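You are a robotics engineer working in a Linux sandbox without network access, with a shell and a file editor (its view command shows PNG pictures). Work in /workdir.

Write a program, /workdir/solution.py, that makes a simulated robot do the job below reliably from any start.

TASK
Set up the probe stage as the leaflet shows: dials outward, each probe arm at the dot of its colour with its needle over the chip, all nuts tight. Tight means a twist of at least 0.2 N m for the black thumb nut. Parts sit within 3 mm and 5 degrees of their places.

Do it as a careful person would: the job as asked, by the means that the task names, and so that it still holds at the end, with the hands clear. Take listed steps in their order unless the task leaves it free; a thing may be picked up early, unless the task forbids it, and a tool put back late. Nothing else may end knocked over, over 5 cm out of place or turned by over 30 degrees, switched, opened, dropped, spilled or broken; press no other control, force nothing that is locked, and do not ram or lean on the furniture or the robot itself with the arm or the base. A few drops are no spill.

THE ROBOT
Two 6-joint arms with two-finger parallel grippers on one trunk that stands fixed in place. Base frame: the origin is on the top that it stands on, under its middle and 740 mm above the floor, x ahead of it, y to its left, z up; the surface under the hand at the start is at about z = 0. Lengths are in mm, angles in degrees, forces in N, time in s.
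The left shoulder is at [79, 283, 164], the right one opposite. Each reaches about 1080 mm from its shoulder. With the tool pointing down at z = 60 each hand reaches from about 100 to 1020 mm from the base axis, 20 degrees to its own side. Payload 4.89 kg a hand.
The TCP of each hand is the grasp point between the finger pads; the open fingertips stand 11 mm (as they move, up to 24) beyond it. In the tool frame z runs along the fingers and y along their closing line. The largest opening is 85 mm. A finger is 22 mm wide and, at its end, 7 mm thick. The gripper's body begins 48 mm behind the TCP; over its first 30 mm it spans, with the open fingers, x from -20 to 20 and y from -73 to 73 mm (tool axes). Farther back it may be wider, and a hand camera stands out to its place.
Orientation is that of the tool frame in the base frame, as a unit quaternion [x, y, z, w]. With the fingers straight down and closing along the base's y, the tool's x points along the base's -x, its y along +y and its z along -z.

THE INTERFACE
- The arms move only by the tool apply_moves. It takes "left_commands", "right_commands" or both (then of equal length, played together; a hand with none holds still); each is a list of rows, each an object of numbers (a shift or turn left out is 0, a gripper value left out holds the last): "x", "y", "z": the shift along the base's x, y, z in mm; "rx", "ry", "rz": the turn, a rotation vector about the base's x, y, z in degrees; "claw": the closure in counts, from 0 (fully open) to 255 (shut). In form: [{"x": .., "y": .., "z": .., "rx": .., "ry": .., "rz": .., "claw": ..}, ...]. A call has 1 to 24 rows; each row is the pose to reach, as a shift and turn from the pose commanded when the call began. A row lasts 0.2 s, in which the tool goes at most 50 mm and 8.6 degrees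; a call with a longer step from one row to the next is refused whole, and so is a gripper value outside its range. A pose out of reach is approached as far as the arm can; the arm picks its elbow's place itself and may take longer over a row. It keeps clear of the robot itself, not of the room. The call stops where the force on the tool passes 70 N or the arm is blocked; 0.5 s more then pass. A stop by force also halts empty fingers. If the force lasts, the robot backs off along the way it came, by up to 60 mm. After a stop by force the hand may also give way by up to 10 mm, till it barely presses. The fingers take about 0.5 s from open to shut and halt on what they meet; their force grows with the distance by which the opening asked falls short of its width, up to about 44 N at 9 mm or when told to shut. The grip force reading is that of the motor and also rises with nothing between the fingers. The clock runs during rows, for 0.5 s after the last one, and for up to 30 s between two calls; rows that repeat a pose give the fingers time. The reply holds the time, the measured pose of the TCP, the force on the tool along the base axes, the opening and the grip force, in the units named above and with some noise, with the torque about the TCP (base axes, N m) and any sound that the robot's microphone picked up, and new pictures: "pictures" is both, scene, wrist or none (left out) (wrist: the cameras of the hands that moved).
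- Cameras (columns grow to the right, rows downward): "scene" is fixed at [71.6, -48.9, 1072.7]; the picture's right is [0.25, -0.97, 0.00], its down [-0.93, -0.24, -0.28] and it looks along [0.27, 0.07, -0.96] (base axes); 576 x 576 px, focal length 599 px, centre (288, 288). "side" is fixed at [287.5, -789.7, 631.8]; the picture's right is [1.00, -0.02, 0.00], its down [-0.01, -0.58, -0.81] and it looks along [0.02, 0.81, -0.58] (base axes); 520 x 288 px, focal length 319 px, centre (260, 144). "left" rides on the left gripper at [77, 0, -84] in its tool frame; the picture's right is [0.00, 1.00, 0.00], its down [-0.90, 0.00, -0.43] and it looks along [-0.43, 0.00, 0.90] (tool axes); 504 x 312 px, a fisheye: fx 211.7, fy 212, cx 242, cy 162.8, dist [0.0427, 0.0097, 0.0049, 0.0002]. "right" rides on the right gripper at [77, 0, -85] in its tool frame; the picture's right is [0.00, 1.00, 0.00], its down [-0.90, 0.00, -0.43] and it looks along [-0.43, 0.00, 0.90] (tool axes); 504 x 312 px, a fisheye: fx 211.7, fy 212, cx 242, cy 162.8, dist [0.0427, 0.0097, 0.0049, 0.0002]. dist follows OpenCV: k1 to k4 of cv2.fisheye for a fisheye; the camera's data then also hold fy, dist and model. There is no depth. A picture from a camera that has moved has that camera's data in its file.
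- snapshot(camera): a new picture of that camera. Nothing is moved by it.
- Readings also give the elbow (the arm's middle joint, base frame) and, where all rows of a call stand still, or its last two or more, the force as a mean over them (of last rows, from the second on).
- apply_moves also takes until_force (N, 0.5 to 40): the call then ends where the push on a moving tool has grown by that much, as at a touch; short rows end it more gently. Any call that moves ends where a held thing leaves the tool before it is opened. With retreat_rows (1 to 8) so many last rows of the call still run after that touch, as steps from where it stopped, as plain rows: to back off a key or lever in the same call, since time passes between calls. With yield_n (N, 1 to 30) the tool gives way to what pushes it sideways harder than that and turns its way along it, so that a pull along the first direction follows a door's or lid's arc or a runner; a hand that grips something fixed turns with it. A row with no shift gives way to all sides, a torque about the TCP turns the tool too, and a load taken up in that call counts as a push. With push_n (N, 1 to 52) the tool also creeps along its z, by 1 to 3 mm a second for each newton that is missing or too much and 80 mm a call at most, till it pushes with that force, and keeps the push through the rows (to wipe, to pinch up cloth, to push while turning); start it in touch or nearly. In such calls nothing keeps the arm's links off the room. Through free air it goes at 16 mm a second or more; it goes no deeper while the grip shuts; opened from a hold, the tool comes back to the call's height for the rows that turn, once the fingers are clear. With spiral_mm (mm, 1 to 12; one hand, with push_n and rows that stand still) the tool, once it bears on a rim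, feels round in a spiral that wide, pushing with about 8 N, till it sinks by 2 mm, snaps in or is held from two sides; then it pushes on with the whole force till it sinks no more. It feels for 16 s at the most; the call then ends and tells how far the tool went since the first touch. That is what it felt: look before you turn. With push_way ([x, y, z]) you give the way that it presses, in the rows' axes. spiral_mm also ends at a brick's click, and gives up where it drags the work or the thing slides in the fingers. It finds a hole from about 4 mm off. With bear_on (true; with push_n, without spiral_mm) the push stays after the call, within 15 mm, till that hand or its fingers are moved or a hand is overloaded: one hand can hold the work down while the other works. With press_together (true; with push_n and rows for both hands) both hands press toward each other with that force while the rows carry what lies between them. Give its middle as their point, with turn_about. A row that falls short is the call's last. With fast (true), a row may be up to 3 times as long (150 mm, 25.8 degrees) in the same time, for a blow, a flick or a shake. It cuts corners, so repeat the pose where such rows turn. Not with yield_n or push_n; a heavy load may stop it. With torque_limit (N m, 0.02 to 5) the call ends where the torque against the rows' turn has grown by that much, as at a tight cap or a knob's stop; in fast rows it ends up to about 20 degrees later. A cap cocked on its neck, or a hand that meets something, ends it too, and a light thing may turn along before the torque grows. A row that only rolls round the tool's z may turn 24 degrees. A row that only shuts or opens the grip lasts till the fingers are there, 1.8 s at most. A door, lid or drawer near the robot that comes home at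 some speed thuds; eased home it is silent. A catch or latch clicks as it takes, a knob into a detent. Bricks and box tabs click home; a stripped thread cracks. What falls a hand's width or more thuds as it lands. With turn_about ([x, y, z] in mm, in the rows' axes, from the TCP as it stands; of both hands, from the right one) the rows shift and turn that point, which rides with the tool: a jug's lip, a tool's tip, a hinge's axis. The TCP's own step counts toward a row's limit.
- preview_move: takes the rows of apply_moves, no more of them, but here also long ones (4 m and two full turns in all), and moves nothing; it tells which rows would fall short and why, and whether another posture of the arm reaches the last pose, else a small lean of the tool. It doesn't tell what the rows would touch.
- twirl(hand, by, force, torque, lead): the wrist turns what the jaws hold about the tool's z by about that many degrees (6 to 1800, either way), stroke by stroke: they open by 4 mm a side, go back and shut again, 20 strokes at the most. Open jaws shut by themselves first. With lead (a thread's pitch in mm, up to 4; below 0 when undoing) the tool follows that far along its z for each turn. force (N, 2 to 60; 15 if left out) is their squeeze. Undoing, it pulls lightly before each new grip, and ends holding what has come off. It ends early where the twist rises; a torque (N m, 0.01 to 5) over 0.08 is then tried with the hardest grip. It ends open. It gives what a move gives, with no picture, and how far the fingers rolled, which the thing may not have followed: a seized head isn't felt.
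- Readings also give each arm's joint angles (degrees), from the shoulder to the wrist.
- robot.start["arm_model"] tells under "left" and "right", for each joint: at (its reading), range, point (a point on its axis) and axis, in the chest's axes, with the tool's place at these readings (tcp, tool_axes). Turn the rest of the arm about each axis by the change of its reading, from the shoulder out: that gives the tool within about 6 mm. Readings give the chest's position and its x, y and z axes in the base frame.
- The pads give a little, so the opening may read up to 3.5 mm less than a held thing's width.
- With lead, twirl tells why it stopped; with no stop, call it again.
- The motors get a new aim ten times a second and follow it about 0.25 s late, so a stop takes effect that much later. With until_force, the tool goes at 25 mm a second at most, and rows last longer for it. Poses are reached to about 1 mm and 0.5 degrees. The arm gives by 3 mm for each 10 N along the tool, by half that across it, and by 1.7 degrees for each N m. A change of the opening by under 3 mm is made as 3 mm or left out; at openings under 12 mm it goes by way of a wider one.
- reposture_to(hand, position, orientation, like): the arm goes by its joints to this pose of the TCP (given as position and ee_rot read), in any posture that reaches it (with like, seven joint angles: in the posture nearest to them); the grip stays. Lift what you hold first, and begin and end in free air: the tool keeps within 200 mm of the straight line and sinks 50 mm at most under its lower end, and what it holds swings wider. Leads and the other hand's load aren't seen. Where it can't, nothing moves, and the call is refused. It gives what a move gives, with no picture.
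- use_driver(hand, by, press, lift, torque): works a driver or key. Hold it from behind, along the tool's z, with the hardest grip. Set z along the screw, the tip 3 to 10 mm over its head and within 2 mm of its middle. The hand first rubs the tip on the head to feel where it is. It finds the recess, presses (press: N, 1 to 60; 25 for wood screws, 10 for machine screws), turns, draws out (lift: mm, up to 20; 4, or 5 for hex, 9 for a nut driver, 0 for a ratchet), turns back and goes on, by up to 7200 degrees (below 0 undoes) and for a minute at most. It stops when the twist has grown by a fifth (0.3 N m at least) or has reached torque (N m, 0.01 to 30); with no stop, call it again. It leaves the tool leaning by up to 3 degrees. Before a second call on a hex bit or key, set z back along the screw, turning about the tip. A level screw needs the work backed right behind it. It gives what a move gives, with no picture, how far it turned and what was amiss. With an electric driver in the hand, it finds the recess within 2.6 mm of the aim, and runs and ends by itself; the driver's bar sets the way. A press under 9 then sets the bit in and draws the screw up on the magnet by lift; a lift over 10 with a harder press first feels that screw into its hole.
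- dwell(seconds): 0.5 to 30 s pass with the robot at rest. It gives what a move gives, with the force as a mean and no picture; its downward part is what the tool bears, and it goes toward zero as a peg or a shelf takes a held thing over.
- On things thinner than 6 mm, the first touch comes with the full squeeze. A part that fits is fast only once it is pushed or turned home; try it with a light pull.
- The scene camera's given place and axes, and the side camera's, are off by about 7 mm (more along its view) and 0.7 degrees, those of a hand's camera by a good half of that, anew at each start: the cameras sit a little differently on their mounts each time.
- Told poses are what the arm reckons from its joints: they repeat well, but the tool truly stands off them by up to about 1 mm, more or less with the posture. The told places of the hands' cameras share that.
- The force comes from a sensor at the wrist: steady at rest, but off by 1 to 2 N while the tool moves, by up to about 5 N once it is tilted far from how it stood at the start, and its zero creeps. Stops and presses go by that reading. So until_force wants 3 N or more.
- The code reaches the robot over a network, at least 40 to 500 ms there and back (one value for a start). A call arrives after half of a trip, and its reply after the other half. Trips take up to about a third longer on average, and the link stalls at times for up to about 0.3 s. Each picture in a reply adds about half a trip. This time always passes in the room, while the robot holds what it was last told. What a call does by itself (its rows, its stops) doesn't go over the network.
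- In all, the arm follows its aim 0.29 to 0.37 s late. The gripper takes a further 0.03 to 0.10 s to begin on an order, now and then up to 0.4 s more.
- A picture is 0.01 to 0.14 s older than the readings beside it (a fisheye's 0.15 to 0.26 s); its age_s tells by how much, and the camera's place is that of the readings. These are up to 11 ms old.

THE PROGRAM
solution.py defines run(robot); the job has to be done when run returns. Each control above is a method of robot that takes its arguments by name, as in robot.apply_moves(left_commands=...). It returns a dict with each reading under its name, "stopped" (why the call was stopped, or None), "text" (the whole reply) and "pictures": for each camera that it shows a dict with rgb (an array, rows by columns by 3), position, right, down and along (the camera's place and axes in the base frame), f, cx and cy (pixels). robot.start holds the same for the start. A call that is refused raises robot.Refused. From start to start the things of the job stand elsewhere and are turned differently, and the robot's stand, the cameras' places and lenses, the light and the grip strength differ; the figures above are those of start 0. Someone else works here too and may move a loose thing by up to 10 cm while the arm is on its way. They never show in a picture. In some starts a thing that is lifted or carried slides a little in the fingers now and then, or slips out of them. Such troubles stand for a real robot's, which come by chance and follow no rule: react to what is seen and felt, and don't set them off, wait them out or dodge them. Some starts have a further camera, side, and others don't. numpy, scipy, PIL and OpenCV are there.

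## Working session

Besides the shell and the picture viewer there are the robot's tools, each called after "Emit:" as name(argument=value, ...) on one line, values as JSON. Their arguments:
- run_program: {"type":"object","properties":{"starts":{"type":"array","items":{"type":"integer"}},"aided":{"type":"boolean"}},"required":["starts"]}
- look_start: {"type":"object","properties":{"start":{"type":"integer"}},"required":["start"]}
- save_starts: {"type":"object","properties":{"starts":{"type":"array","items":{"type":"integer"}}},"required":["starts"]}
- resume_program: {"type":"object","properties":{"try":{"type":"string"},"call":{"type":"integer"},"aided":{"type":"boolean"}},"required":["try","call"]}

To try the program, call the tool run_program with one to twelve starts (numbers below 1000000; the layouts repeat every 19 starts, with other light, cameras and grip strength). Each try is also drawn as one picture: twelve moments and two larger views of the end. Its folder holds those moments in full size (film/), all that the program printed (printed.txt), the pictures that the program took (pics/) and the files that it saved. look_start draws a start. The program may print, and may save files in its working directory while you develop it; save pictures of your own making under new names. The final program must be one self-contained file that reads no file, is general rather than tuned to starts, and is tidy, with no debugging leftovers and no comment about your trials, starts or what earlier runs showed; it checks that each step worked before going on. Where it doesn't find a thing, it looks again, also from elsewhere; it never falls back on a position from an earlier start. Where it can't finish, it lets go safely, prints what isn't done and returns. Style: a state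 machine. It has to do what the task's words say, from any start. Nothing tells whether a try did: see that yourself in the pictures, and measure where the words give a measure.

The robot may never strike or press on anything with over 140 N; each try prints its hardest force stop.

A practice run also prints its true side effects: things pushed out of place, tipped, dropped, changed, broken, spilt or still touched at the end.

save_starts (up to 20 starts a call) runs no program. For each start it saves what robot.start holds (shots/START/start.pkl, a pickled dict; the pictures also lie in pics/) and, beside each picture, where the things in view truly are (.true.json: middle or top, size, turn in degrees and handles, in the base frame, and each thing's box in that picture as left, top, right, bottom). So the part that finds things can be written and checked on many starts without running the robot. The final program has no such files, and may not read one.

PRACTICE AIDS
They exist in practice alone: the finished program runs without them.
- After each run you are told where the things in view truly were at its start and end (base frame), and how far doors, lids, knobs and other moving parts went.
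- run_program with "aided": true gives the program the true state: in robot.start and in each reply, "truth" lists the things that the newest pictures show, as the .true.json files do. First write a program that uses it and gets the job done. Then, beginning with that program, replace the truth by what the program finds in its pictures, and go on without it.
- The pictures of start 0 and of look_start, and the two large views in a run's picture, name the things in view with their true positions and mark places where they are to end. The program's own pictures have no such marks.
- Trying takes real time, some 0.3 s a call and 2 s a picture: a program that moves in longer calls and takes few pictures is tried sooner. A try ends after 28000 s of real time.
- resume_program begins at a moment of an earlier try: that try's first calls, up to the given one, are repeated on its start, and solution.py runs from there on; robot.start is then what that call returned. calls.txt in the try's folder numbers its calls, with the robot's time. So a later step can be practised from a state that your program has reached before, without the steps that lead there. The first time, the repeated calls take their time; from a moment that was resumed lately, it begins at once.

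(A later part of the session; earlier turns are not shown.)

View /workdir/v/a.png

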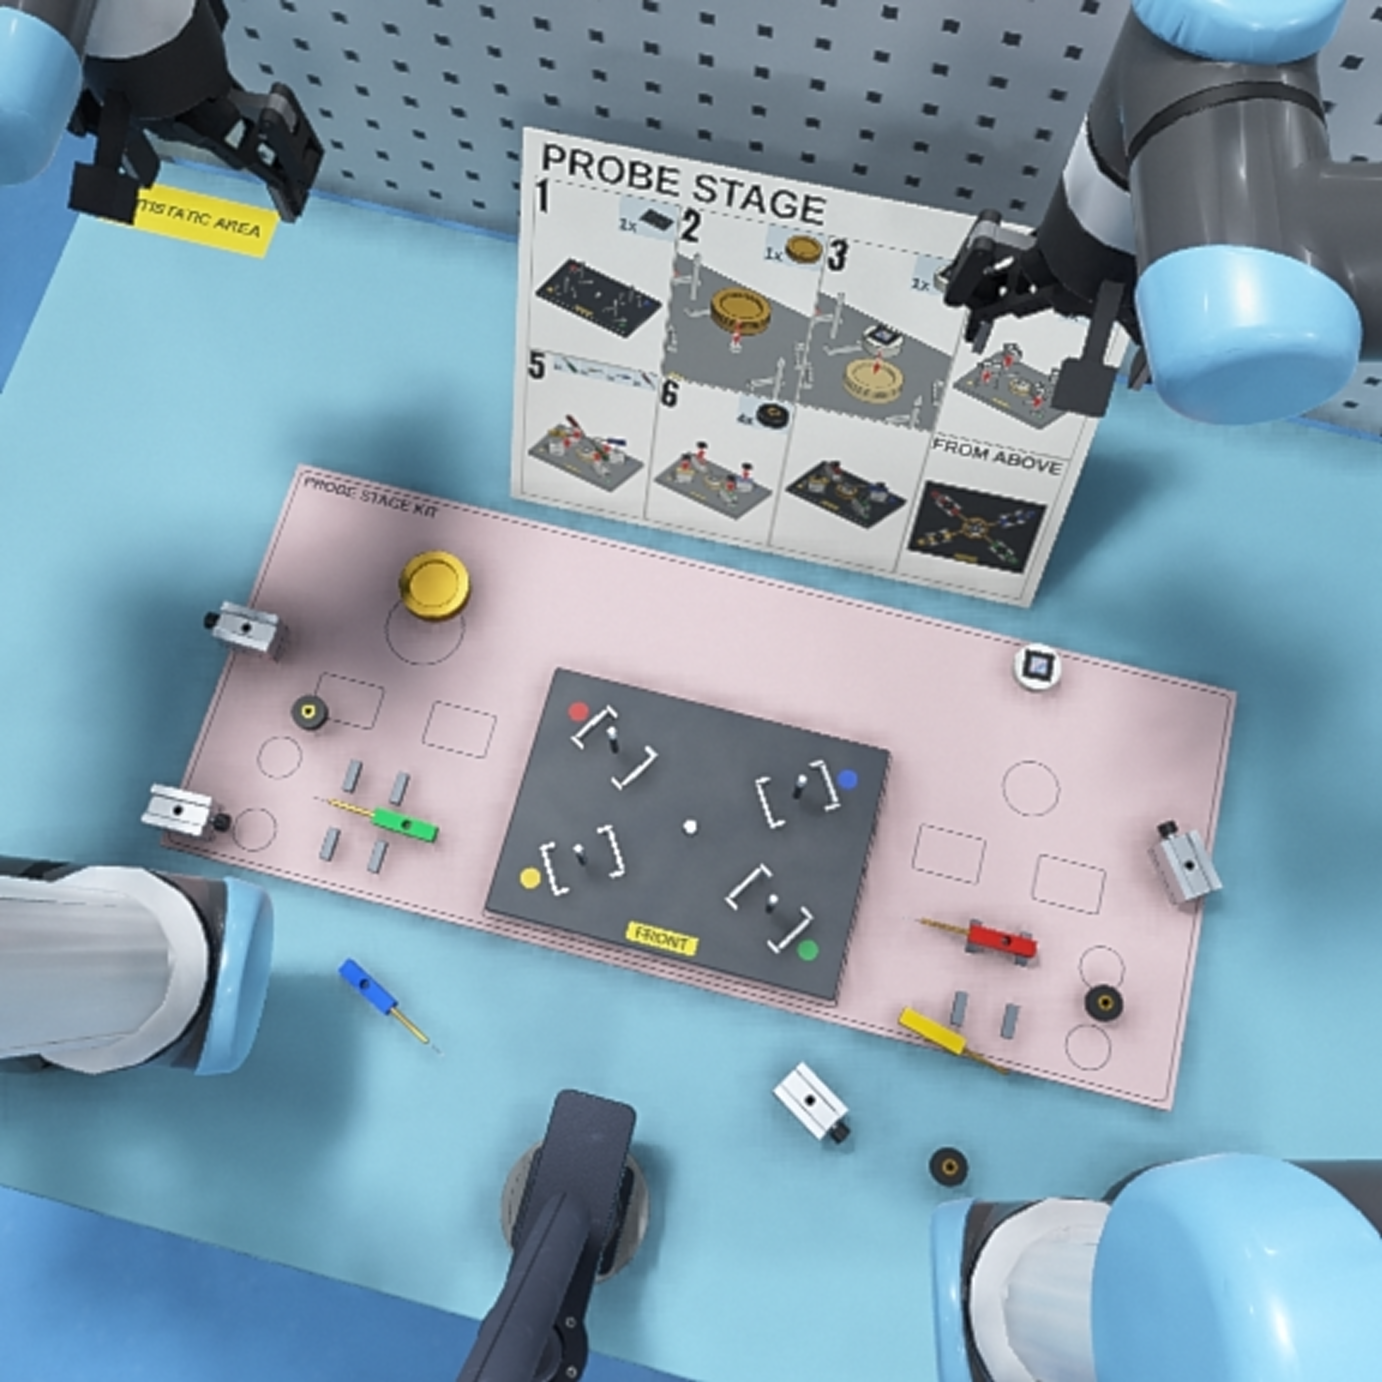

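View /workdir/v/b.png

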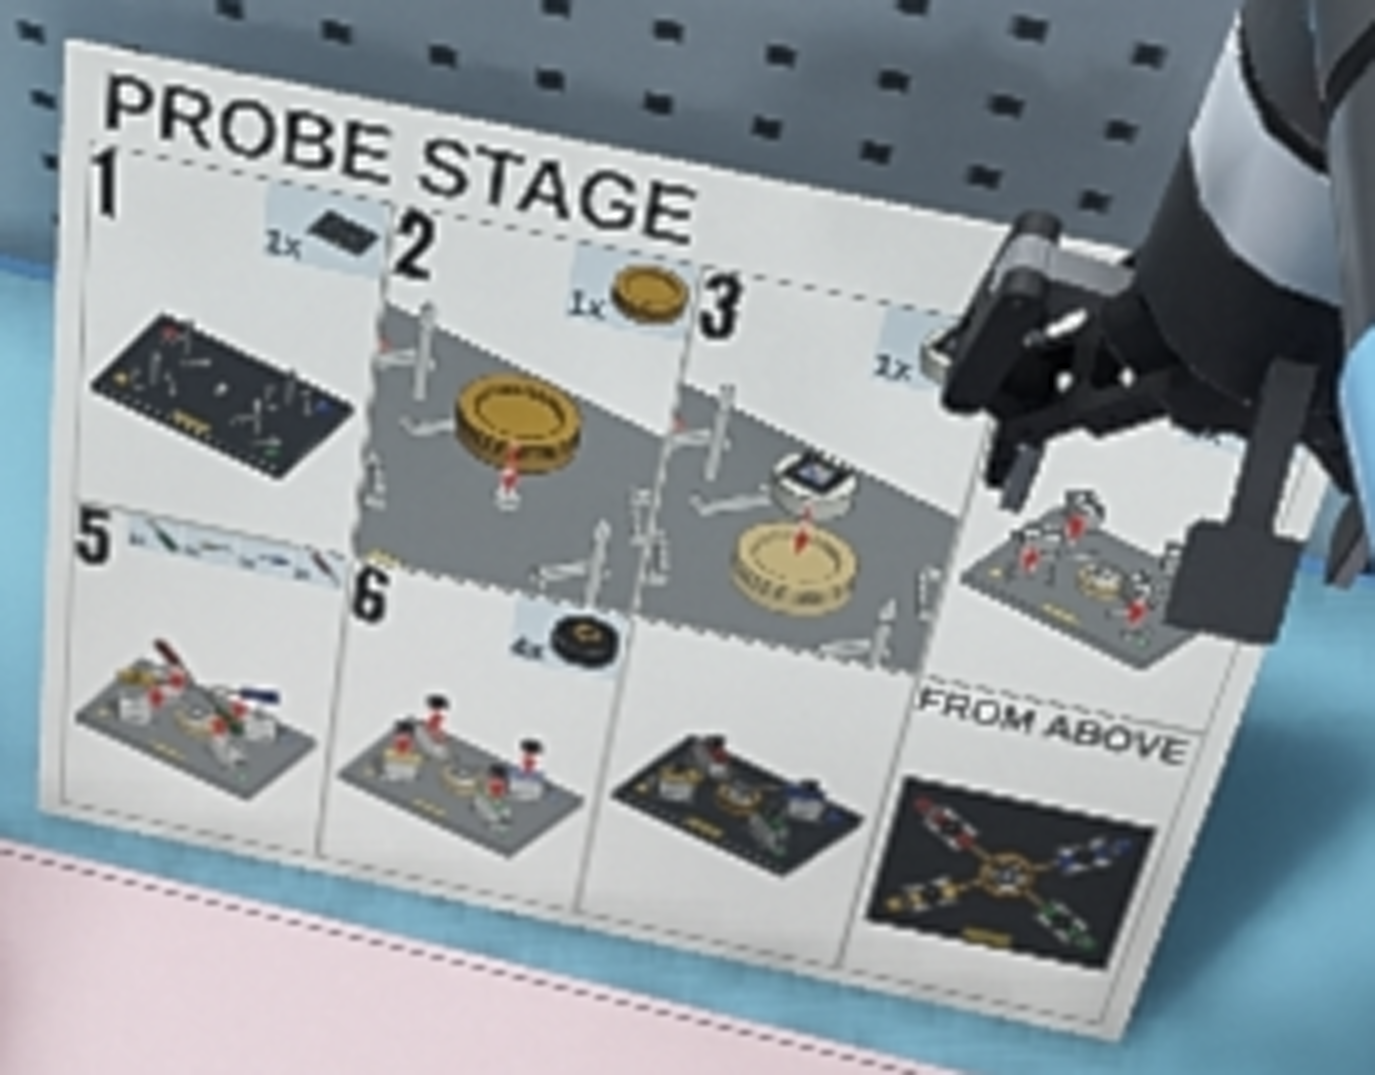

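View /workdir/v/m0.png

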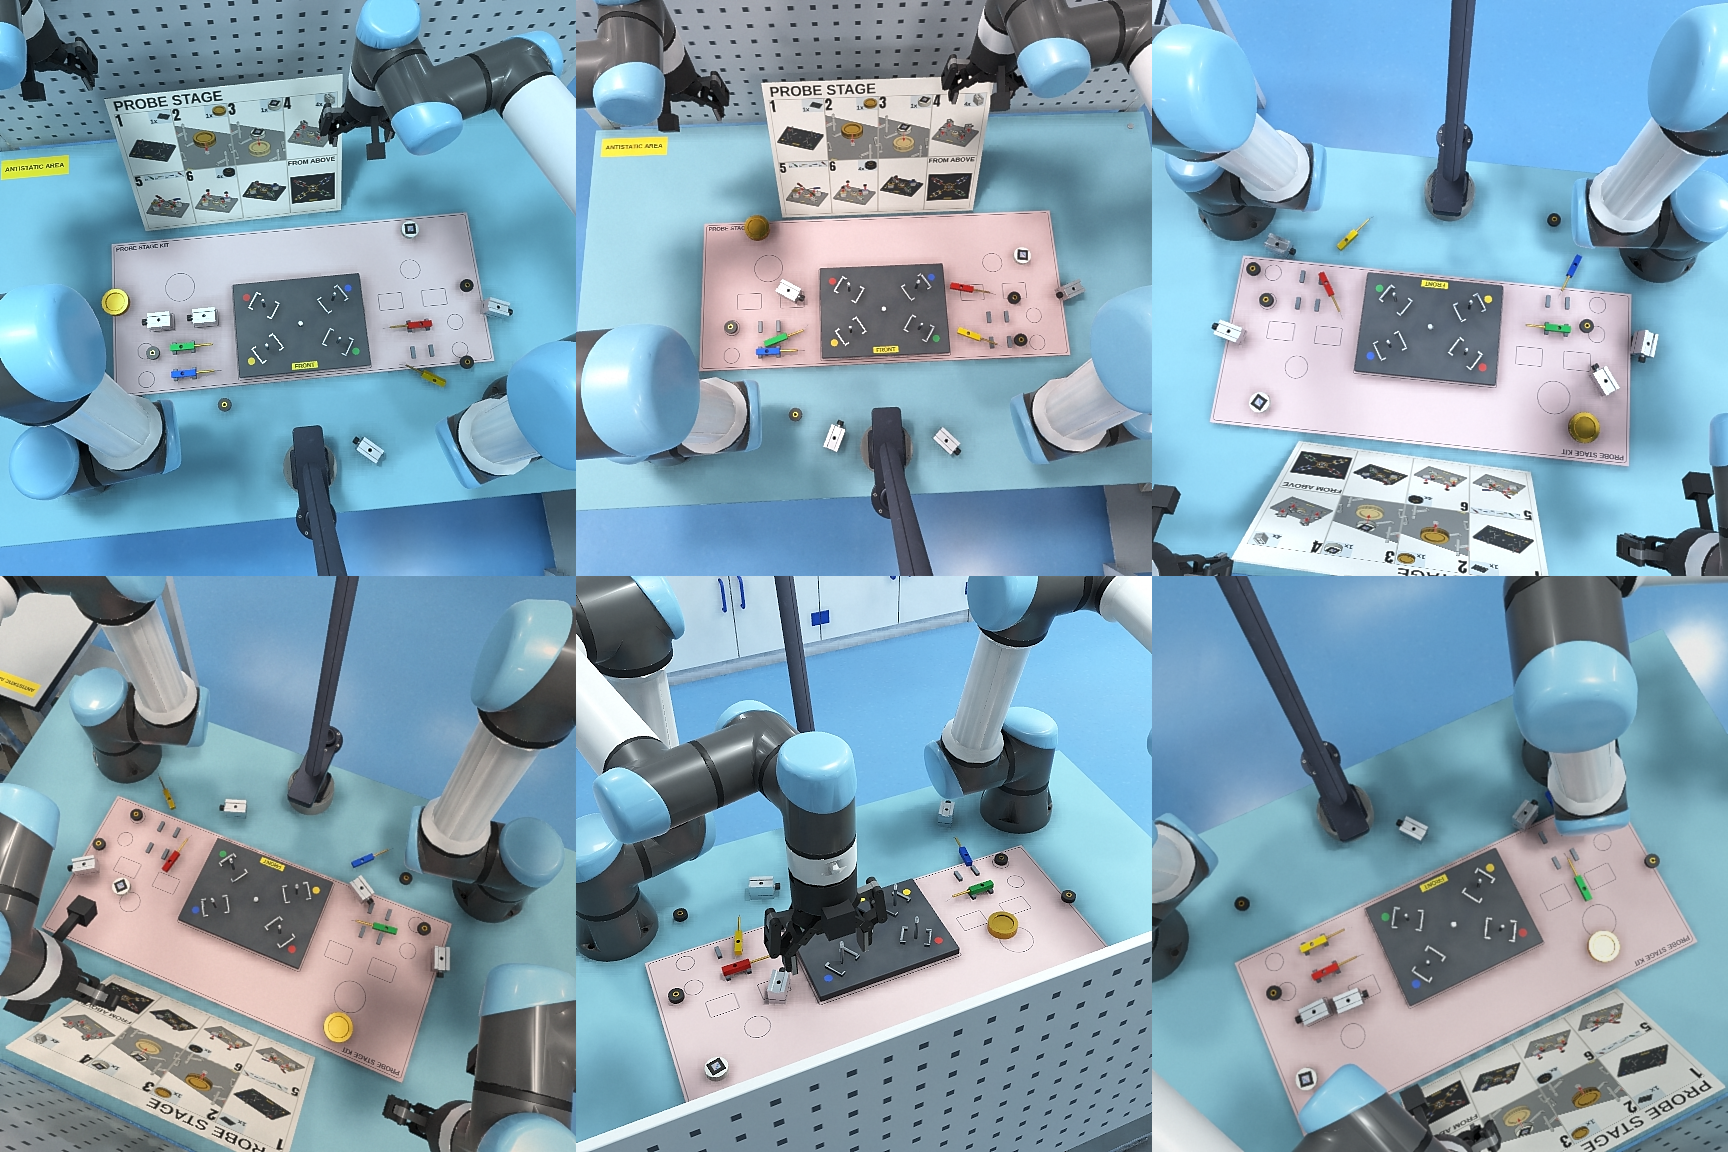

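View /workdir/v/m1.png

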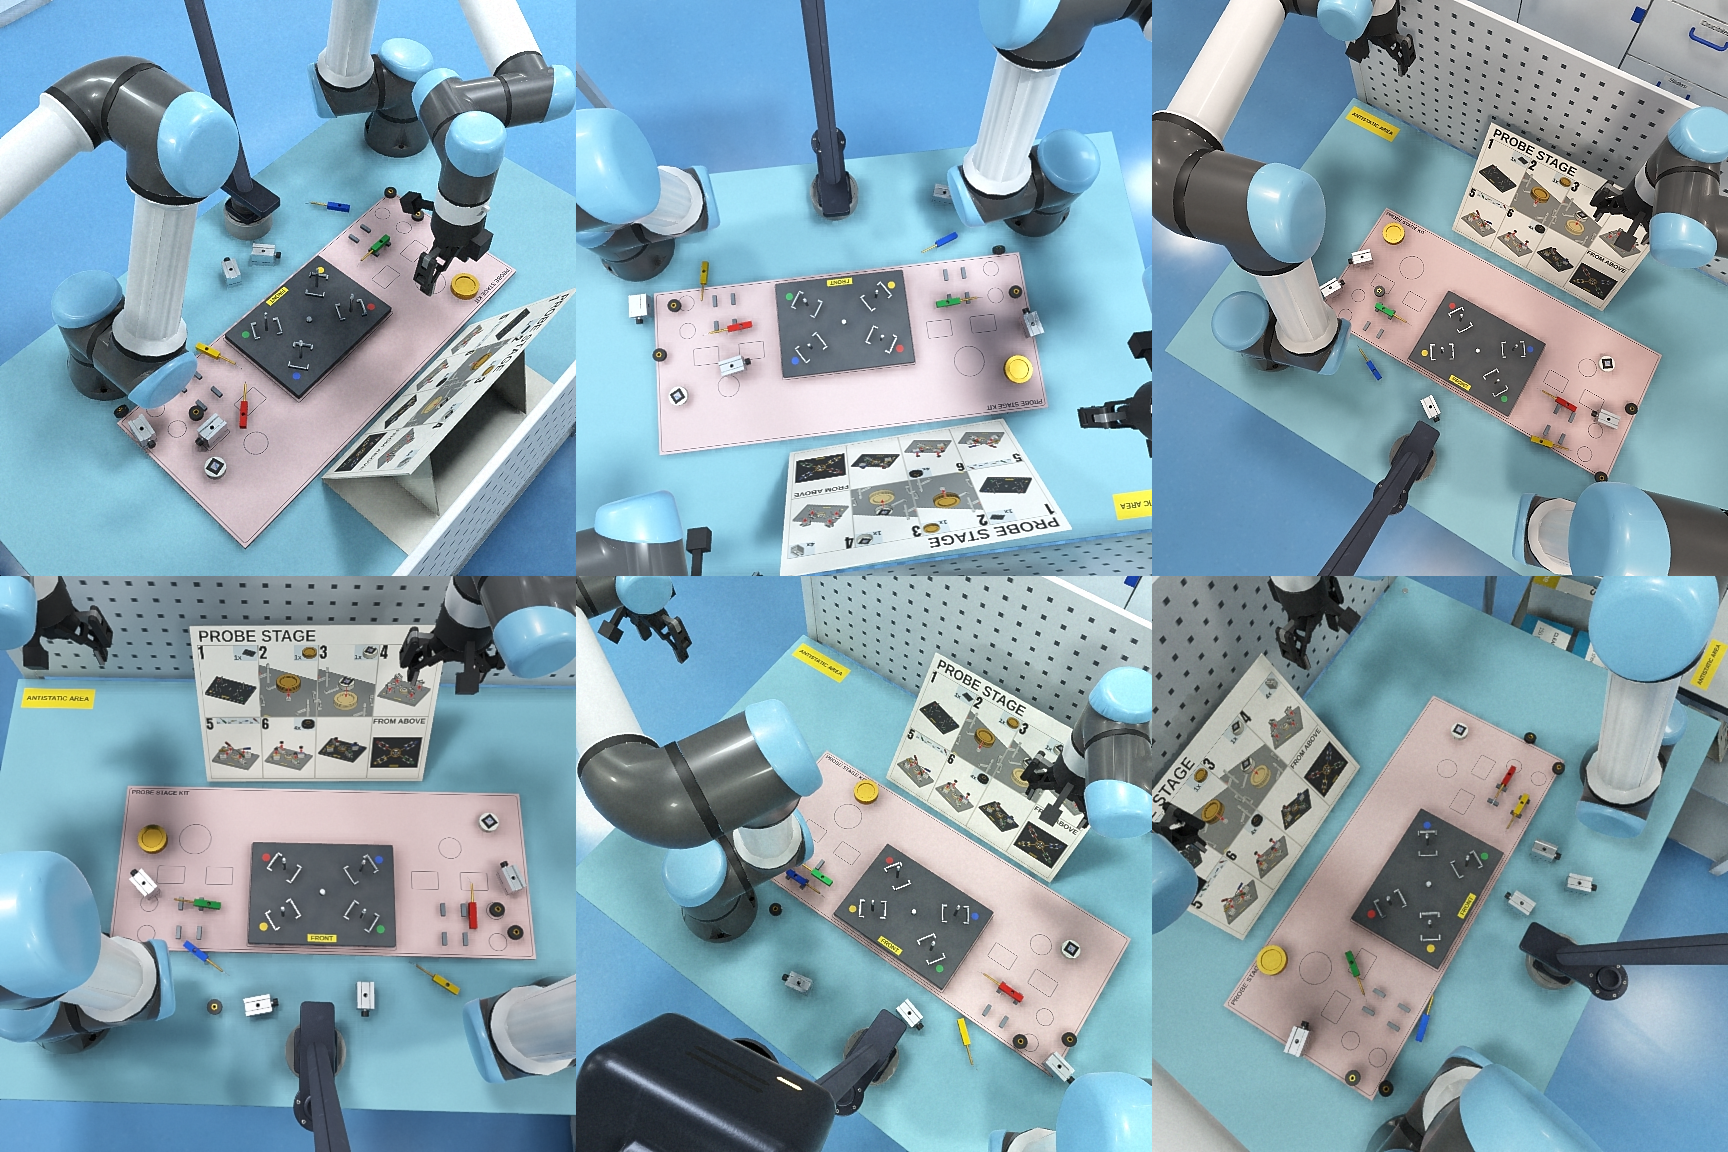

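View /workdir/v/m2.png

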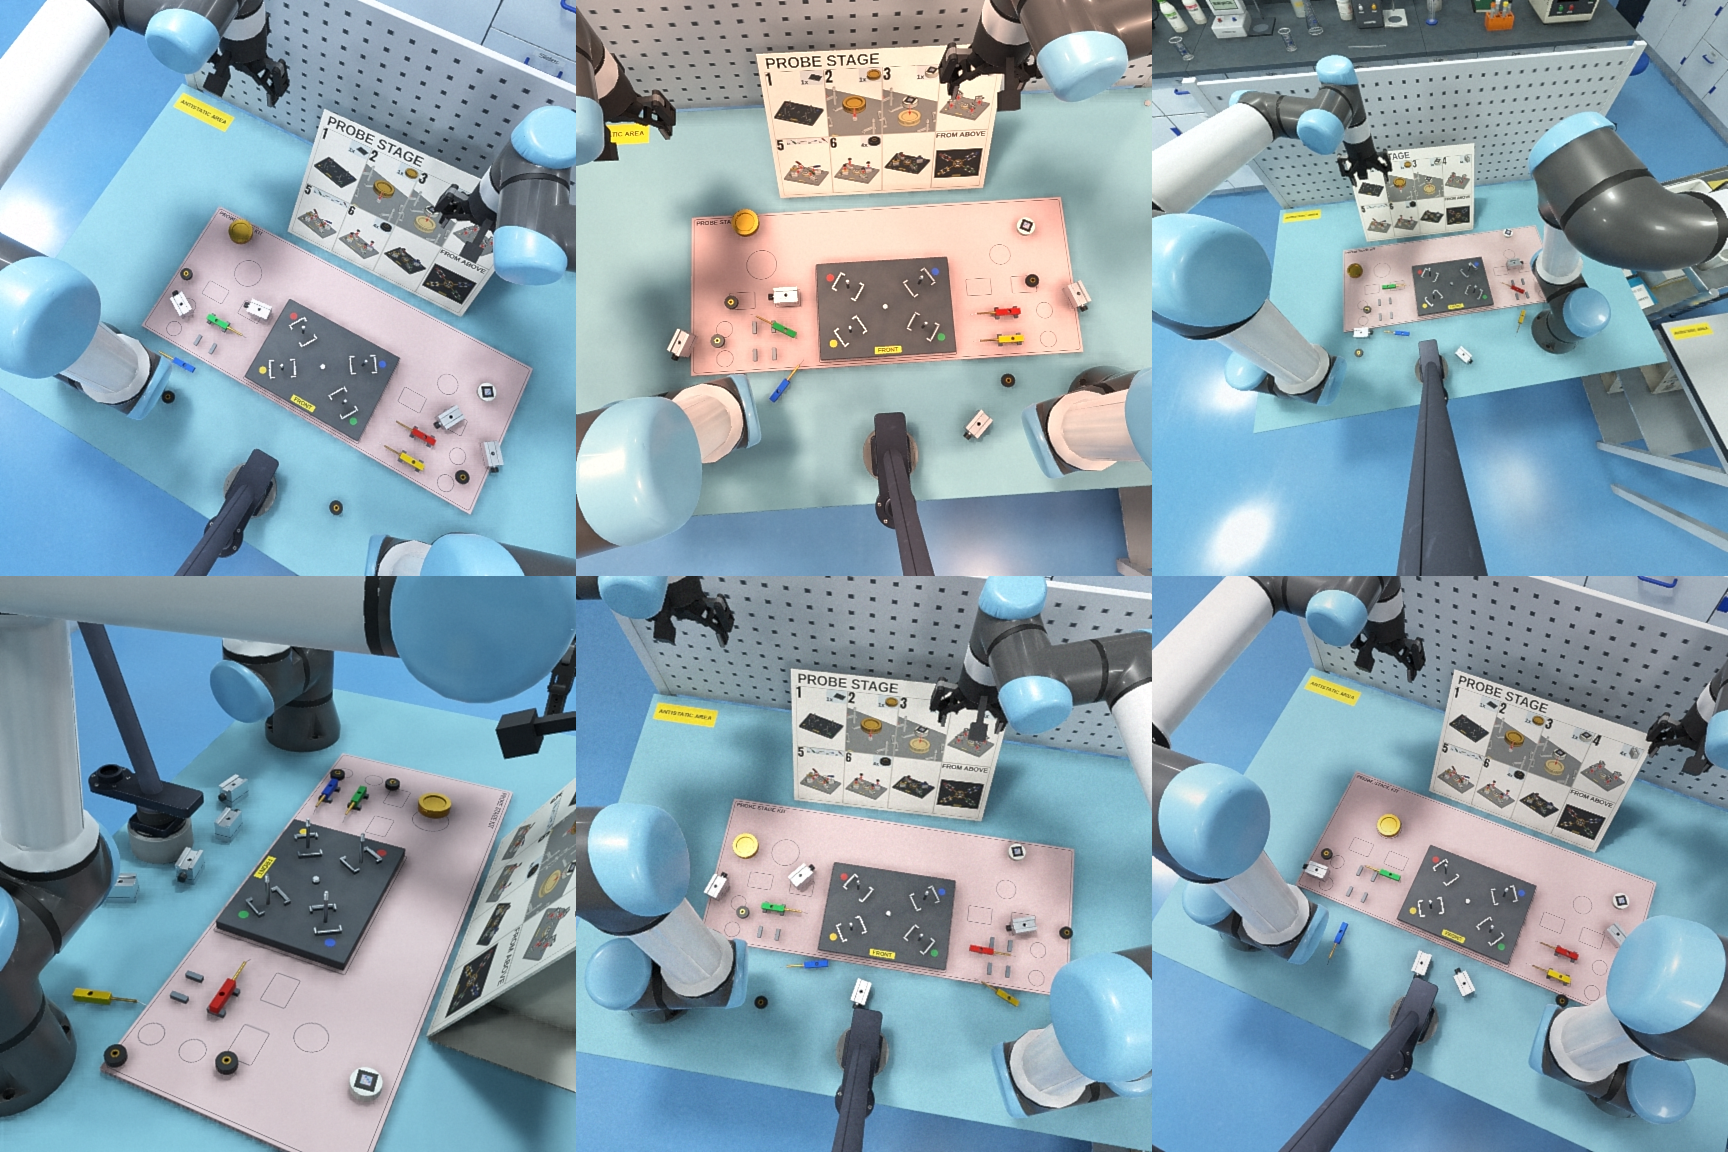

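```bash
cd /workdir; python3 -c "
import json,pickle
for i in range(19):
    d=pickle.load(open(f'shots/{i}/start.pkl','rb'))
    t=json.load(open(f'shots/{i}/pics/000_scene.true.json'))['things']
    print('==',i,list(d['pictures']), d['left_position'], d['right_position'], d['arm_model']['left']['point'][0], d['arm_model']['right']['point'][0], d['chest position'], d['pictures']['scene']['position'])
    s=''
    for x in sorted(t,key=lambda x:x['name']):
        n=x['name'].replace('probe ','').replace('black thumb ','').replace('stage ','')[:7]
        s+=f\"{n}:{int(x['centre'][0])},{int(x['centre'][1])},{int(x['centre'][2])} y{int(x['yaw'])}\"+(f\" T{x['tilt']}\" if x['tilt']>2 else '')+' | '
    print(s)
"
```

```text
== 0 ['scene', 'right', 'left', 'side'] [526.1, 350.8, 322.7] [537.2, -158.5, 333.9] [60.0, 420.0, 0.0] [60.0, -420.0, 0.0] [-0.0, -0.0, 164.0] [  71.6  -48.9 1072.7]
nut:89,-244,7 y-162 | nut:288,291,15 y13 | nut:226,-328,15 y93 | nut:64,287,7 y88 | blue ar:94,165,6 y64 | brass c:409,230,16 y-142 | chip ca:462,-235,16 y3 | green a:225,221,14 y-93 | pink ki:325,-10,8 y-90 | positio:190,347,25 y-89 | positio:340,-362,25 y34 | positio:335,358,25 y89 | positio:104,-144,17 y-121 | leaflet:603,-9,133 y-88 | red arm:250,-223,21 y-90 | yellow :172,-238,14 y76 T90 | 
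== 1 ['scene', 'right', 'left', 'side'] [659.4, 356.5, 313.8] [544.1, -136.5, 262.5] [60.0, 420.0, 0.0] [60.0, -420.0, 0.0] [-0.0, 0.2, 164.2] [  70.3   35.5 1117.9]
nut:167,-331,15 y5 | nut:244,288,15 y-139 | nut:322,-358,15 y98 | nut:130,153,7 y-68 | blue ar:197,203,21 y90 | brass c:355,360,16 y74 | chip ca:454,-260,16 y-2 | green a:250,203,21 y90 | pink ki:325,-10,8 y-90 | positio:306,187,25 y90 | positio:266,-411,21 y-108 T13 | positio:306,277,25 y90 | positio:23,-111,17 y49 | leaflet:609,89,133 y-89 | red arm:250,-223,21 y-90 | yellow :154,-240,11 y-121 T138 | 
== 2 ['scene', 'right', 'left', 'side'] [571.6, 314.5, 288.8] [590.4, -184.2, 285.6] [60.0, 420.0, 0.0] [60.0, -420.0, 0.0] [0.0, -0.1, 163.8] [  51.7   52.5 1078. ]
nut:199,-288,15 y-118 | nut:251,305,15 y-90 | nut:288,-285,15 y-66 | nut:71,176,7 y41 | blue ar:197,203,21 y90 | brass c:467,253,16 y-93 | chip ca:380,-313,16 y82 | green a:231,190,14 y109 T90 | pink ki:325,-10,8 y-90 | positio:29,96,17 y-23 | positio:296,-396,24 y113 T14 | positio:316,178,25 y-120 | positio:4,-121,17 y-136 | leaflet:590,-10,133 y-90 | red arm:310,-202,14 y76 | yellow :206,-207,15 y67 | 
== 3 ['scene', 'right', 'left', 'side'] [577.8, 328.7, 280.7] [653.4, -281.7, 280.7] [60.0, 420.0, 0.0] [60.0, -420.0, 0.0] [-0.3, 0.0, 164.1] [ 476.6   20.  1067.7]
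nut:193,-361,15 y-73 | nut:239,283,15 y90 | nut:251,-325,15 y-90 | nut:28,213,7 y-79 | blue ar:143,247,10 y157 T6 | brass c:426,285,16 y-165 | chip ca:441,-303,16 y-118 | green a:250,203,21 y90 | positio:270,389,21 y-11 T18 | positio:144,-314,17 y73 | positio:336,312,25 y-146 | positio:319,-383,25 y-105 | leaflet:603,-17,133 y-92 | red arm:231,-203,18 y-147 T7 | yellow :92,-176,6 y-37 | 
== 4 ['scene', 'right', 'left', 'side'] [529.2, 362.5, 332.2] [545.5, -131.7, 328.5] [60.0, 420.0, 0.0] [60.0, -420.0, 0.0] [-0.1, 0.1, 163.8] [ 536.4  167.2 1047.4]
nut:194,-325,15 y-90 | nut:199,320,15 y-88 | nut:284,-366,15 y147 | nut:109,255,7 y-37 | blue ar:87,177,6 y-44 | brass c:439,228,16 y-46 | chip ca:349,-278,16 y-42 | green a:230,223,14 y97 | pink ki:325,-10,8 y-90 | positio:177,182,25 y57 | positio:103,-139,17 y-72 | positio:254,367,25 y16 | positio:343,-368,25 y-57 | leaflet:604,0,133 y-89 | red arm:236,-205,14 y-10 | yellow :113,-300,6 y47 | 
== 5 ['scene', 'right', 'left', 'side'] [664.5, 295.4, 273.6] [532.0, -177.7, 336.7] [60.0, 420.0, 0.0] [60.0, -420.0, 0.0] [0.1, -0.1, 164.0] [1126.4 -379.3 1077.7]
nut:79,-305,7 y41 | nut:332,368,15 y-120 | nut:264,-356,15 y-6 | nut:194,305,15 y-90 | blue ar:130,252,10 y-10 T4 | brass c:344,220,16 y25 | chip ca:424,-332,16 y-168 | green a:250,203,21 y90 | pink ki:325,-10,8 y-90 | positio:74,-58,17 y9 | positio:83,-142,17 y69 | positio:23,274,17 y145 | positio:315,-192,25 y149 | leaflet:612,-45,133 y-90 | red arm:250,-223,21 y-90 | yellow :174,-221,21 y-18 | 
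== 6 ['scene', 'right', 'left', 'side'] [322.2, 729.4, 316.6] [557.8, -65.7, 261.0] [60.0, 420.0, 0.0] [60.0, -420.0, 0.0] [0.1, -0.1, 164.0] [ 402.2   12.5 1150.5]
nut:72,-238,7 y97 | nut:322,466,15 y145 | nut:245,-244,15 y75 | nut:184,460,15 y-165 | blue ar:170,360,15 y179 T90 | brass c:420,312,16 y102 | chip ca:401,-248,16 y81 | green a:287,330,14 y-1 | pink ki:325,90,8 y-90 | positio:79,96,17 y-143 | positio:314,-124,25 y87 | positio:145,301,21 y118 T13 | positio:306,-197,25 y-90 | leaflet:592,93,133 y-90 | red arm:250,-123,21 y-90 | yellow :197,-123,21 y-90 | 
== 7 ['scene', 'right', 'left', 'side'] [474.3, -14.3, 264.9] [197.7, -770.3, 256.8] [60.0, 420.0, 0.0] [60.0, -420.0, 0.0] [0.1, -0.1, 164.2] [ 824.6 -730.7 1250.3]
nut:157,-471,10 y-71 T38 | nut:256,244,15 y-173 | nut:257,-384,15 y-173 | nut:173,256,15 y-148 | blue ar:92,143,6 y32 | brass c:436,161,16 y98 | chip ca:355,-431,16 y-167 | green a:250,103,21 y90 | pink ki:325,-110,8 y-90 | positio:74,-124,17 y151 | positio:227,-474,25 y-11 | positio:99,-47,17 y37 | positio:306,-396,25 y-90 | leaflet:590,-110,133 y-90 | red arm:302,-310,14 y-48 | yellow :201,-275,14 y-166 | 
== 8 ['scene', 'right', 'left', 'side'] [490.2, 355.8, 334.3] [659.6, -214.6, 274.4] [60.0, 420.0, 0.0] [60.0, -420.0, 0.0] [0.1, -0.2, 164.1] [ 444.2    4.7 1086.6]
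nut:198,-346,15 y-160 | nut:250,344,15 y55 | nut:294,-379,15 y-159 | nut:158,327,12 y160 T53 | blue ar:127,199,6 y110 T90 | brass c:405,321,16 y-175 | chip ca:378,-346,16 y119 | green a:255,228,21 y-87 | positio:26,236,17 y72 | positio:198,-415,14 y1 T90 | positio:316,359,25 y-170 | positio:333,-229,25 y101 | leaflet:599,71,133 y-88 | red arm:260,-242,25 y99 T15 | yellow :160,-288,10 y173 T6 | 
== 9 ['scene', 'right', 'left', 'side'] [661.4, 452.6, 301.1] [544.5, -132.5, 333.9] [60.0, 420.0, 0.0] [60.0, -420.0, 0.0] [-0.1, 0.0, 163.8] [  56.2  -28.7 1145. ]
nut:166,-374,15 y101 | nut:284,264,15 y80 | nut:333,-373,15 y-16 | nut:158,331,11 y64 T44 | blue ar:128,199,6 y-115 | brass c:429,313,16 y-114 | chip ca:398,-283,16 y123 | green a:250,203,21 y90 | pink ki:325,-10,8 y-90 | positio:327,346,25 y134 | positio:107,16,17 y-124 | positio:235,361,25 y-27 | positio:282,-326,25 y97 | leaflet:610,-15,133 y-91 | red arm:269,-216,14 y-90 | yellow :176,-253,14 y103 T6 | 
== 10 ['scene', 'right', 'left', 'side'] [560.5, 386.5, 302.7] [532.2, -175.1, 305.9] [60.0, 420.0, 0.0] [60.0, -420.0, 0.0] [-0.0, 0.1, 164.0] [ -18.    37.8 1065.3]
nut:210,-354,15 y8 | nut:180,376,12 y139 T48 | nut:251,-325,15 y-90 | nut:69,173,7 y144 | blue ar:150,192,10 y56 T8 | brass c:372,308,16 y1 | chip ca:420,-323,16 y126 | green a:250,222,25 y-94 T15 | pink ki:325,-10,8 y-90 | positio:73,92,17 y-78 | positio:86,-85,17 y180 | positio:285,316,25 y45 | positio:311,-350,25 y21 | leaflet:600,8,133 y-89 | red arm:265,-281,14 y179 T90 | yellow :130,-207,6 y-122 | 
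== 11 ['scene', 'right', 'left', 'side'] [347.3, 717.3, 306.1] [473.5, -33.1, 299.8] [60.0, 420.0, 0.0] [60.0, -420.0, 0.0] [-0.1, 0.1, 164.0] [ -65.2  -44.5 1150.7]
nut:183,-208,15 y114 | nut:251,405,15 y-90 | nut:239,-280,15 y62 | nut:120,324,7 y-5 | blue ar:197,303,21 y90 | brass c:445,330,16 y154 | chip ca:392,-201,16 y-93 | green a:229,313,14 y-89 | pink ki:325,90,8 y-90 | positio:317,472,25 y-118 T16 | positio:103,-20,17 y-104 | positio:27,195,17 y103 | positio:181,-290,25 y-102 | leaflet:597,108,133 y-91 | red arm:250,-123,21 y-90 | yellow :123,-135,6 y48 T90 | 
== 12 ['scene', 'right', 'left', 'side'] [517.9, 216.5, 342.5] [619.8, -235.7, 249.3] [60.0, 420.0, 0.0] [60.0, -420.0, 0.0] [0.0, -0.0, 164.0] [ 118.7  218.7 1019.1]
nut:168,-362,15 y-179 | nut:213,354,15 y152 | nut:252,-399,9 y94 T15 | nut:155,341,9 y4 T14 | blue ar:158,198,8 y103 T90 | brass c:452,258,16 y-122 | chip ca:389,-336,16 y1 | green a:300,204,14 y-37 | pink ki:325,-10,8 y-90 | positio:109,-66,17 y-5 | positio:107,-184,17 y-173 | positio:328,344,25 y-78 | positio:19,-158,17 y-163 | leaflet:625,47,133 y-89 | red arm:249,-269,17 y-90 T6 | yellow :197,-223,21 y-90 | 
== 13 ['scene', 'right', 'left', 'side'] [583.6, 317.6, 339.6] [547.0, -126.3, 292.9] [60.0, 420.0, 0.0] [60.0, -420.0, 0.0] [-0.0, -0.3, 164.0] [ 111.4  -42.2 1087.6]
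nut:50,-160,7 y-165 | nut:308,344,15 y23 | nut:219,-346,15 y168 | nut:68,237,7 y150 | blue ar:138,270,6 y-88 | brass c:451,292,16 y-79 | chip ca:392,-323,16 y31 | green a:250,203,21 y90 | pink ki:325,-10,8 y-90 | positio:312,168,25 y96 | positio:302,-273,25 y149 | positio:246,317,25 y60 | positio:280,-378,25 y-144 | leaflet:607,-5,133 y-89 | red arm:250,-223,21 y-90 | yellow :197,-223,21 y-90 | 
== 14 ['scene', 'right', 'left', 'side'] [519.9, 369.2, 299.9] [536.1, -162.4, 345.1] [60.0, 420.0, 0.0] [60.0, -420.0, 0.0] [0.0, -0.1, 164.0] [  86.3   53.5 1086.1]
nut:119,-236,7 y-84 | nut:302,289,15 y-147 | nut:310,-305,15 y-136 | nut:228,316,15 y-34 | blue ar:146,184,10 y139 T6 | brass c:464,259,16 y-29 | chip ca:423,-306,16 y154 | green a:253,209,22 y-119 T11 | pink ki:325,-10,8 y-90 | positio:306,187,25 y90 | positio:38,-163,17 y134 | positio:221,384,22 y151 T16 | positio:269,-387,25 y-160 | leaflet:613,-22,133 y-90 | red arm:250,-223,21 y-90 | yellow :197,-223,21 y-90 | 
== 15 ['scene', 'right', 'left', 'side'] [551.1, 102.9, 255.6] [228.9, -750.8, 338.0] [60.0, 420.0, 0.0] [60.0, -420.0, 0.0] [-0.1, -0.0, 164.0] [-98.6  -9.5 833. ]
nut:167,-479,15 y137 | nut:228,187,15 y-124 | nut:281,-475,15 y-164 | nut:89,221,7 y-177 | blue ar:138,104,6 y-104 | brass c:385,225,16 y16 | chip ca:459,-366,16 y-123 | green a:302,84,14 y87 | pink ki:325,-110,8 y-90 | positio:24,-108,17 y-141 | positio:317,-352,25 y-89 | positio:148,200,17 y-95 | positio:230,-454,25 y-75 | leaflet:605,-32,133 y-91 | red arm:236,-317,14 y-124 | yellow :104,-313,6 y-32 | 
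== 16 ['scene', 'right', 'left', 'side'] [527.2, 192.0, 279.8] [607.5, -254.4, 355.9] [60.0, 420.0, 0.0] [60.0, -420.0, 0.0] [-0.1, 0.2, 163.9] [ 565.2 -724.4  703.7]
nut:178,-373,15 y-143 | nut:289,293,15 y-20 | nut:299,-328,15 y-155 | nut:190,282,15 y-87 | blue ar:197,203,21 y90 | brass c:373,262,16 y22 | chip ca:452,-287,16 y-173 | green a:250,203,21 y90 | pink ki:325,-10,8 y-90 | positio:84,77,17 y92 | positio:82,-52,17 y-81 | positio:43,155,17 y-102 | positio:9,-132,17 y-157 | leaflet:590,19,133 y-90 | red arm:250,-223,21 y-90 | yellow :118,-300,6 y-165 | 
== 17 ['scene', 'right', 'left', 'side'] [634.9, 393.8, 347.8] [552.8, -97.0, 326.1] [60.0, 420.0, 0.0] [60.0, -420.0, 0.0] [-0.1, -0.1, 163.9] [ 1.4800e+01 -4.0000e-01  1.1214e+03]
nut:179,-380,15 y-21 | nut:231,289,15 y-127 | nut:294,-377,15 y36 | nut:59,214,7 y175 | blue ar:145,144,6 y-77 | brass c:375,316,16 y-33 | chip ca:454,-264,16 y-164 | green a:250,203,21 y90 | pink ki:325,-10,8 y-90 | positio:328,179,25 y-39 | positio:290,-280,25 y108 | positio:278,350,25 y-16 | positio:103,21,17 y170 | leaflet:608,30,133 y-88 | red arm:231,-234,14 y88 | yellow :155,-246,10 y-112 T6 | 
== 18 ['scene', 'right', 'left', 'side'] [589.6, 294.0, 288.9] [615.4, -285.6, 272.9] [60.0, 420.0, 0.0] [60.0, -420.0, 0.0] [0.1, -0.1, 164.1] [  -7.2  -69.6 1070.5]
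nut:155,-271,9 y20 T14 | nut:257,333,15 y-136 | nut:244,-399,9 y156 T16 | nut:104,320,7 y85 | blue ar:80,222,6 y2 | brass c:377,230,16 y-90 | chip ca:408,-324,16 y31 | green a:266,203,14 y-88 | positio:104,30,17 y-178 | positio:110,-64,17 y48 | positio:209,335,25 y91 | positio:324,-340,25 y-121 | leaflet:599,-29,133 y-90 | red arm:250,-223,21 y-90 | yellow :197,-223,21 y-90 | 
```

```bash
cd /workdir; mkdir -p dev; cat > dev/xlib.py <<'EOF'
import numpy as np, cv2, pickle, time, math
from scipy.spatial.transform import Rotation as Rot, Slerp
np.set_printoptions(precision=2, suppress=True, linewidth=160)
DOWN = np.array([[-1.,0,0],[0,1,0],[0,0,-1]])
def rz(a): return Rot.from_euler('z',a,degrees=True).as_matrix()
def ry(a): return Rot.from_euler('y',a,degrees=True).as_matrix()
def rx(a): return Rot.from_euler('x',a,degrees=True).as_matrix()
def tool(yaw=0,pitch=0,roll=0):
    # pitch>0: fingers point forward (camera looks more level)
    return rz(yaw)@ry(-pitch)@rx(roll)@DOWN
CAM=np.array([77,0,-84.5])
class X:
    def __init__(s,robot):
        s.r=robot; s.last=robot.start; s.cmd={}; s.shots=[]
        for h in('left','right'): s.sync(h)
    def pose(s,h):
        return np.array(s.last[h+'_position'],float), Rot.from_quat(s.last[h+'_ee_rot']).as_matrix()
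    def sync(s,h): s.cmd[h]=s.pose(h)
    def rows(s,h,p,R,step=45,turn=8,claw=None):
        p0,R0=s.cmd[h]; d=np.array(p,float)-p0; rv=Rot.from_matrix(R@R0.T).as_rotvec(degrees=True)
        n=max(1,int(math.ceil(max(np.linalg.norm(d)/step,np.linalg.norm(rv)/turn))))
        return d,rv,n
    def go(s,h,p,R=None,step=45,turn=8,claw=None,hold=0,**kw):
        if R is None: R=s.cmd[h][1]
        while True:
            d,rv,n=s.rows(h,p,R,step,turn)
            m=min(n,24-hold); rows=[]
            for i in range(1,m+1):
                f=i/n; r=dict(zip(('x','y','z','rx','ry','rz'),map(float,np.r_[d*f,rv*f])))
                if claw is not None: r['claw']=int(claw)
                rows.append(r)
            if m==n: rows+= [rows[-1]]*hold
            s.last=s.r.apply_moves(**{h+'_commands':rows},**kw)
            p0,R0=s.cmd[h]; f=m/n
            s.cmd[h]=(p0+d*f,Rot.from_rotvec(rv*f,degrees=True).as_matrix()@R0)
            if s.last['stopped']:
                print('STOP',s.last['stopped']); s.sync(h); return s.last
            if m==n: break
        e=s.pose(h)[0]-s.cmd[h][0]
        if np.linalg.norm(e)>3: print('off',e, s.last['text'])
        return s.last
    def claw(s,h,c,n=1):
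        s.last=s.r.apply_moves(**{h+'_commands':[{'claw':int(c)}]*n}); return s.last
    def snap(s,cam,tag=''):
        o=s.r.snapshot(camera=cam)
        d={k:v for k,v in o.items() if k!='pictures'}
        s.shots.append(dict(tag=tag,cam=cam,pic=o['pictures'][cam],read=d,last={k:v for k,v in s.last.items() if k!='pictures'}))
        return o
    def view(s,h,target,dist,yaw,pitch,tag='',**kw):
        R=tool(yaw,pitch); al=R@np.array([-.429,0,.903])
        c=np.array(target,float)-al*dist
        s.go(h,c-R@CAM,R,hold=1,**kw); return s.snap(h,tag)
    def save(s): pickle.dump(s.shots,open('shots.pkl','wb'))
EOF
cat > dev/e1.py <<'EOF'
def run(robot):
    x=X(robot); t0=time.time()
    x.go('left',[400,420,300],tool(0))
    x.go('right',[400,-160,330],tool(0))
    print(x.last['text'])
    for y in (-140,-40,60,140):
        o=x.view('right',[570,y,130],215,0,25,'leaflet')
    print(o['text']); print(o.keys())
    x.go('right',[380,0,250],tool(0))
    x.view('right',[290,-10,20],260,0,-20,'stage')
    x.view('right',[290,-10,20],200,45,-10,'stage')
    x.view('right',[290,-10,20],200,90,0,'stage')
    x.view('right',[290,-10,20],220,90,25,'stage')
    x.go('right',[340,-300,200],tool(0))
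    x.view('right',[340,-362,25],150,0,0,'pos')
    x.view('right',[340,-362,25],170,34,25,'pos')
    x.go('right',[340,-300,200],tool(0))
    x.view('right',[250,-223,21],140,0,-10,'red')
    x.view('right',[462,-235,16],140,0,-10,'chip')
    x.go('right',[400,-300,250],tool(0))
    x.view('left',[409,230,16],150,0,0,'chuck')
    x.view('left',[288,291,15],130,0,-10,'nut')
    x.view('left',[335,358,25],170,0,25,'pos')
    x.snap('scene')
    x.save(); print(time.time()-t0, x.last['clock'])
EOF
cat dev/xlib.py dev/e1.py > solution.py
```

```text
(no output)
```

Emit:
run_program(starts=[0], aided=true)

```text
start 0: the program ran to its end; ended at 50 s after 37 calls; force stops 0; side effects: none; picture: runs/002_start0/film.png
truly, at the start (base frame, mm): brass chuck middle [409.0, 230.0, 16.0], turned -142.0 degrees; chip carrier middle [462.0, -235.0, 16.0], turned 3.0 degrees; probe positioner middle [190.0, 347.0, 25.0], turned -89.0 degrees; red probe arm middle [250.0, -223.0, 21.0], turned -90.0 degrees; probe positioner middle [340.0, -362.0, 25.0], turned 34.0 degrees; blue probe arm middle [94.0, 165.0, 6.0], turned 64.0 degrees; probe positioner middle [335.0, 358.0, 25.0], turned 89.0 degrees; yellow probe arm middle [172.0, -238.0, 14.0], turned 76.0 degrees; probe positioner middle [104.0, -144.0, 17.0], turned -121.0 degrees; green probe arm middle [225.0, 221.0, 14.0], turned -93.0 degrees; black thumb nut middle [89.0, -244.0, 7.0], turned -162.0 degrees; black thumb nut middle [288.0, 291.0, 15.0], turned 13.0 degrees; black thumb nut middle [226.0, -328.0, 15.0], turned 93.0 degrees; black thumb nut middle [64.0, 287.0, 7.0], turned 88.0 degrees; probe stage leaflet middle [603.0, -9.0, 133.0], turned -88.0 degrees; pink kit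 board middle [325.0, -10.0, 8.0], turned -90.0 degrees
truly, at the end (base frame, mm): brass chuck middle [409.0, 230.0, 16.0], turned -142.0 degrees; chip carrier middle [462.0, -235.0, 16.0], turned 2.0 degrees; probe positioner middle [190.0, 347.0, 25.0], turned -89.0 degrees; red probe arm middle [250.0, -223.0, 21.0], turned -90.0 degrees; probe positioner middle [340.0, -362.0, 25.0], turned 34.0 degrees; blue probe arm middle [94.0, 165.0, 6.0], turned 64.0 degrees; probe positioner middle [328.0, 371.0, 25.0], turned 84.0 degrees; yellow probe arm middle [172.0, -238.0, 14.0], turned 76.0 degrees; probe positioner middle [104.0, -144.0, 17.0], turned -121.0 degrees; green probe arm middle [225.0, 221.0, 14.0], turned -93.0 degrees; black thumb nut middle [89.0, -244.0, 7.0], turned -162.0 degrees; black thumb nut middle [288.0, 291.0, 15.0], turned 13.0 degrees; black thumb nut middle [226.0, -328.0, 15.0], turned 93.0 degrees; black thumb nut middle [64.0, 287.0, 7.0], turned 88.0 degrees; probe stage middle [273.0, -10.0, 44.0], turned -90.0 degrees; pink kit board middle [325.0, -10.0, 8.0], turned -90.0 degrees
04  5.4  -5.44] clock: 39.8
left_position: [400.3, 420.0, 299.6]
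left_ee_rot: [0.0, 1.0, 0.0, 0.0]
left_force: [0.0, -0.4, 0.4]
left_ft_torque: [0.05, -0.01, 0.0]
left_opening: 85.2
left_gripper_force: 0.0
left_joint angles: [-23.2, -24.9, 0.0, 116.1, 91.1, 90.0, -23.1]
left_elbow: [-102.2, 342.9, 549.0]
right_position: [499.0, -229.6, 48.9]
right_ee_rot: [0.105, 0.98, -0.034, -0.165]
right_force: [-0.6, -0.5, 0.5]
right_ft_torque: [0.06, -0.12, -0.03]
right_opening: 85.2
right_gripper_force: 0.1
right_joint angles: [6.9, 20.0, 0.0, 110.2, 110.9, 89.6, 19.1]
right_elbow: [203.0, -395.9, 562.9]
right joints allow a turn about the tool's z of: [150.0, -190.0]
chest position: [0.1, -0.0, 164.0]
chest axes: [[1.0, 0.0001, 0.0], [-0.0001, 1.0, 0.0], [0.0, 0.0, 1.0]]
off [12.3  5.7 -5.3] clock: 42.2
left_position: [400.3, 419.9, 299.6]
left_ee_rot: [0.0, 1.0, 0.0, 0.0]
left_force: [0.2, -0.4, 0.4]
left_ft_torque: [0.05, 0.02, -0.01]
left_opening: 85.2
left_gripper_force: 0.1
left_joint angles: [-23.2, -24.9, 0.0, 116.1, 91.1, 90.0, -23.1]
left_elbow: [-102.2, 342.9, 549.0]
right_position: [412.3, -294.3, 244.7]
right_ee_rot: [0.109, 0.991, -0.026, -0.077]
right_force: [-0.9, -0.1, 0.2]
right_ft_torque: [0.03, -0.14, 0.0]
right_opening: 85.2
right_gripper_force: 0.1
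right_joint angles: [0.0, -12.4, 0.0, 114.2, 92.5, 92.0, 12.7]
right_elbow: [-31.9, -413.1, 578.8]
right joints allow a turn about the tool's z of: [160.0, -180.0]
chest position: [-0.0, -0.0, 164.0]
chest axes: [[1.0, -0.0001, 0.0], [0.0001, 1.0, 0.0], [0.0, 0.0, 1.0]]
off [  2.48 -28.9  -20.06] clock: 49.1
left_position: [312.0, 329.1, 69.2]
left_ee_rot: [0.0, 0.996, -0.001, 0.085]
left_force: [0.5, -0.5, -0.4]
left_ft_torque: [0.05, 0.05, -0.01]
left_opening: 85.2
left_gripper_force: 0.1
left_joint angles: [-12.6, -32.7, 0.0, 158.7, 135.6, 87.8, -12.4]
left_elbow: [-162.9, 363.0, 522.1]
left hand out of reach, approached as far as the arm can: row 3 (row 3: the arm would meet the robot's body; short by 3.0 mm and 1.0 degrees)
right_position: [412.6, -294.0, 244.6]
right_ee_rot: [0.108, 0.991, -0.027, -0.079]
right_force: [-0.7, 0.0, -0.2]
right_ft_torque: [0.0, -0.1, 0.0]
right_opening: 85.2
right_gripper_force: 0.0
right_joint angles: [0.1, -12.2, 0.0, 114.0, 92.3, 92.1, 12.7]
right_elbow: [-30.0, -413.3, 579.1]
left joints allow a turn about the tool's z of: [160.0, -180.0]
chest position: [-0.0, -0.0, 164.0]
chest axes: [[1.0, 0.0, 0.0], [0.0, 1.0, 0.0], [0.0, 0.0, 1.0]]
33.130542278289795 49.1
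```

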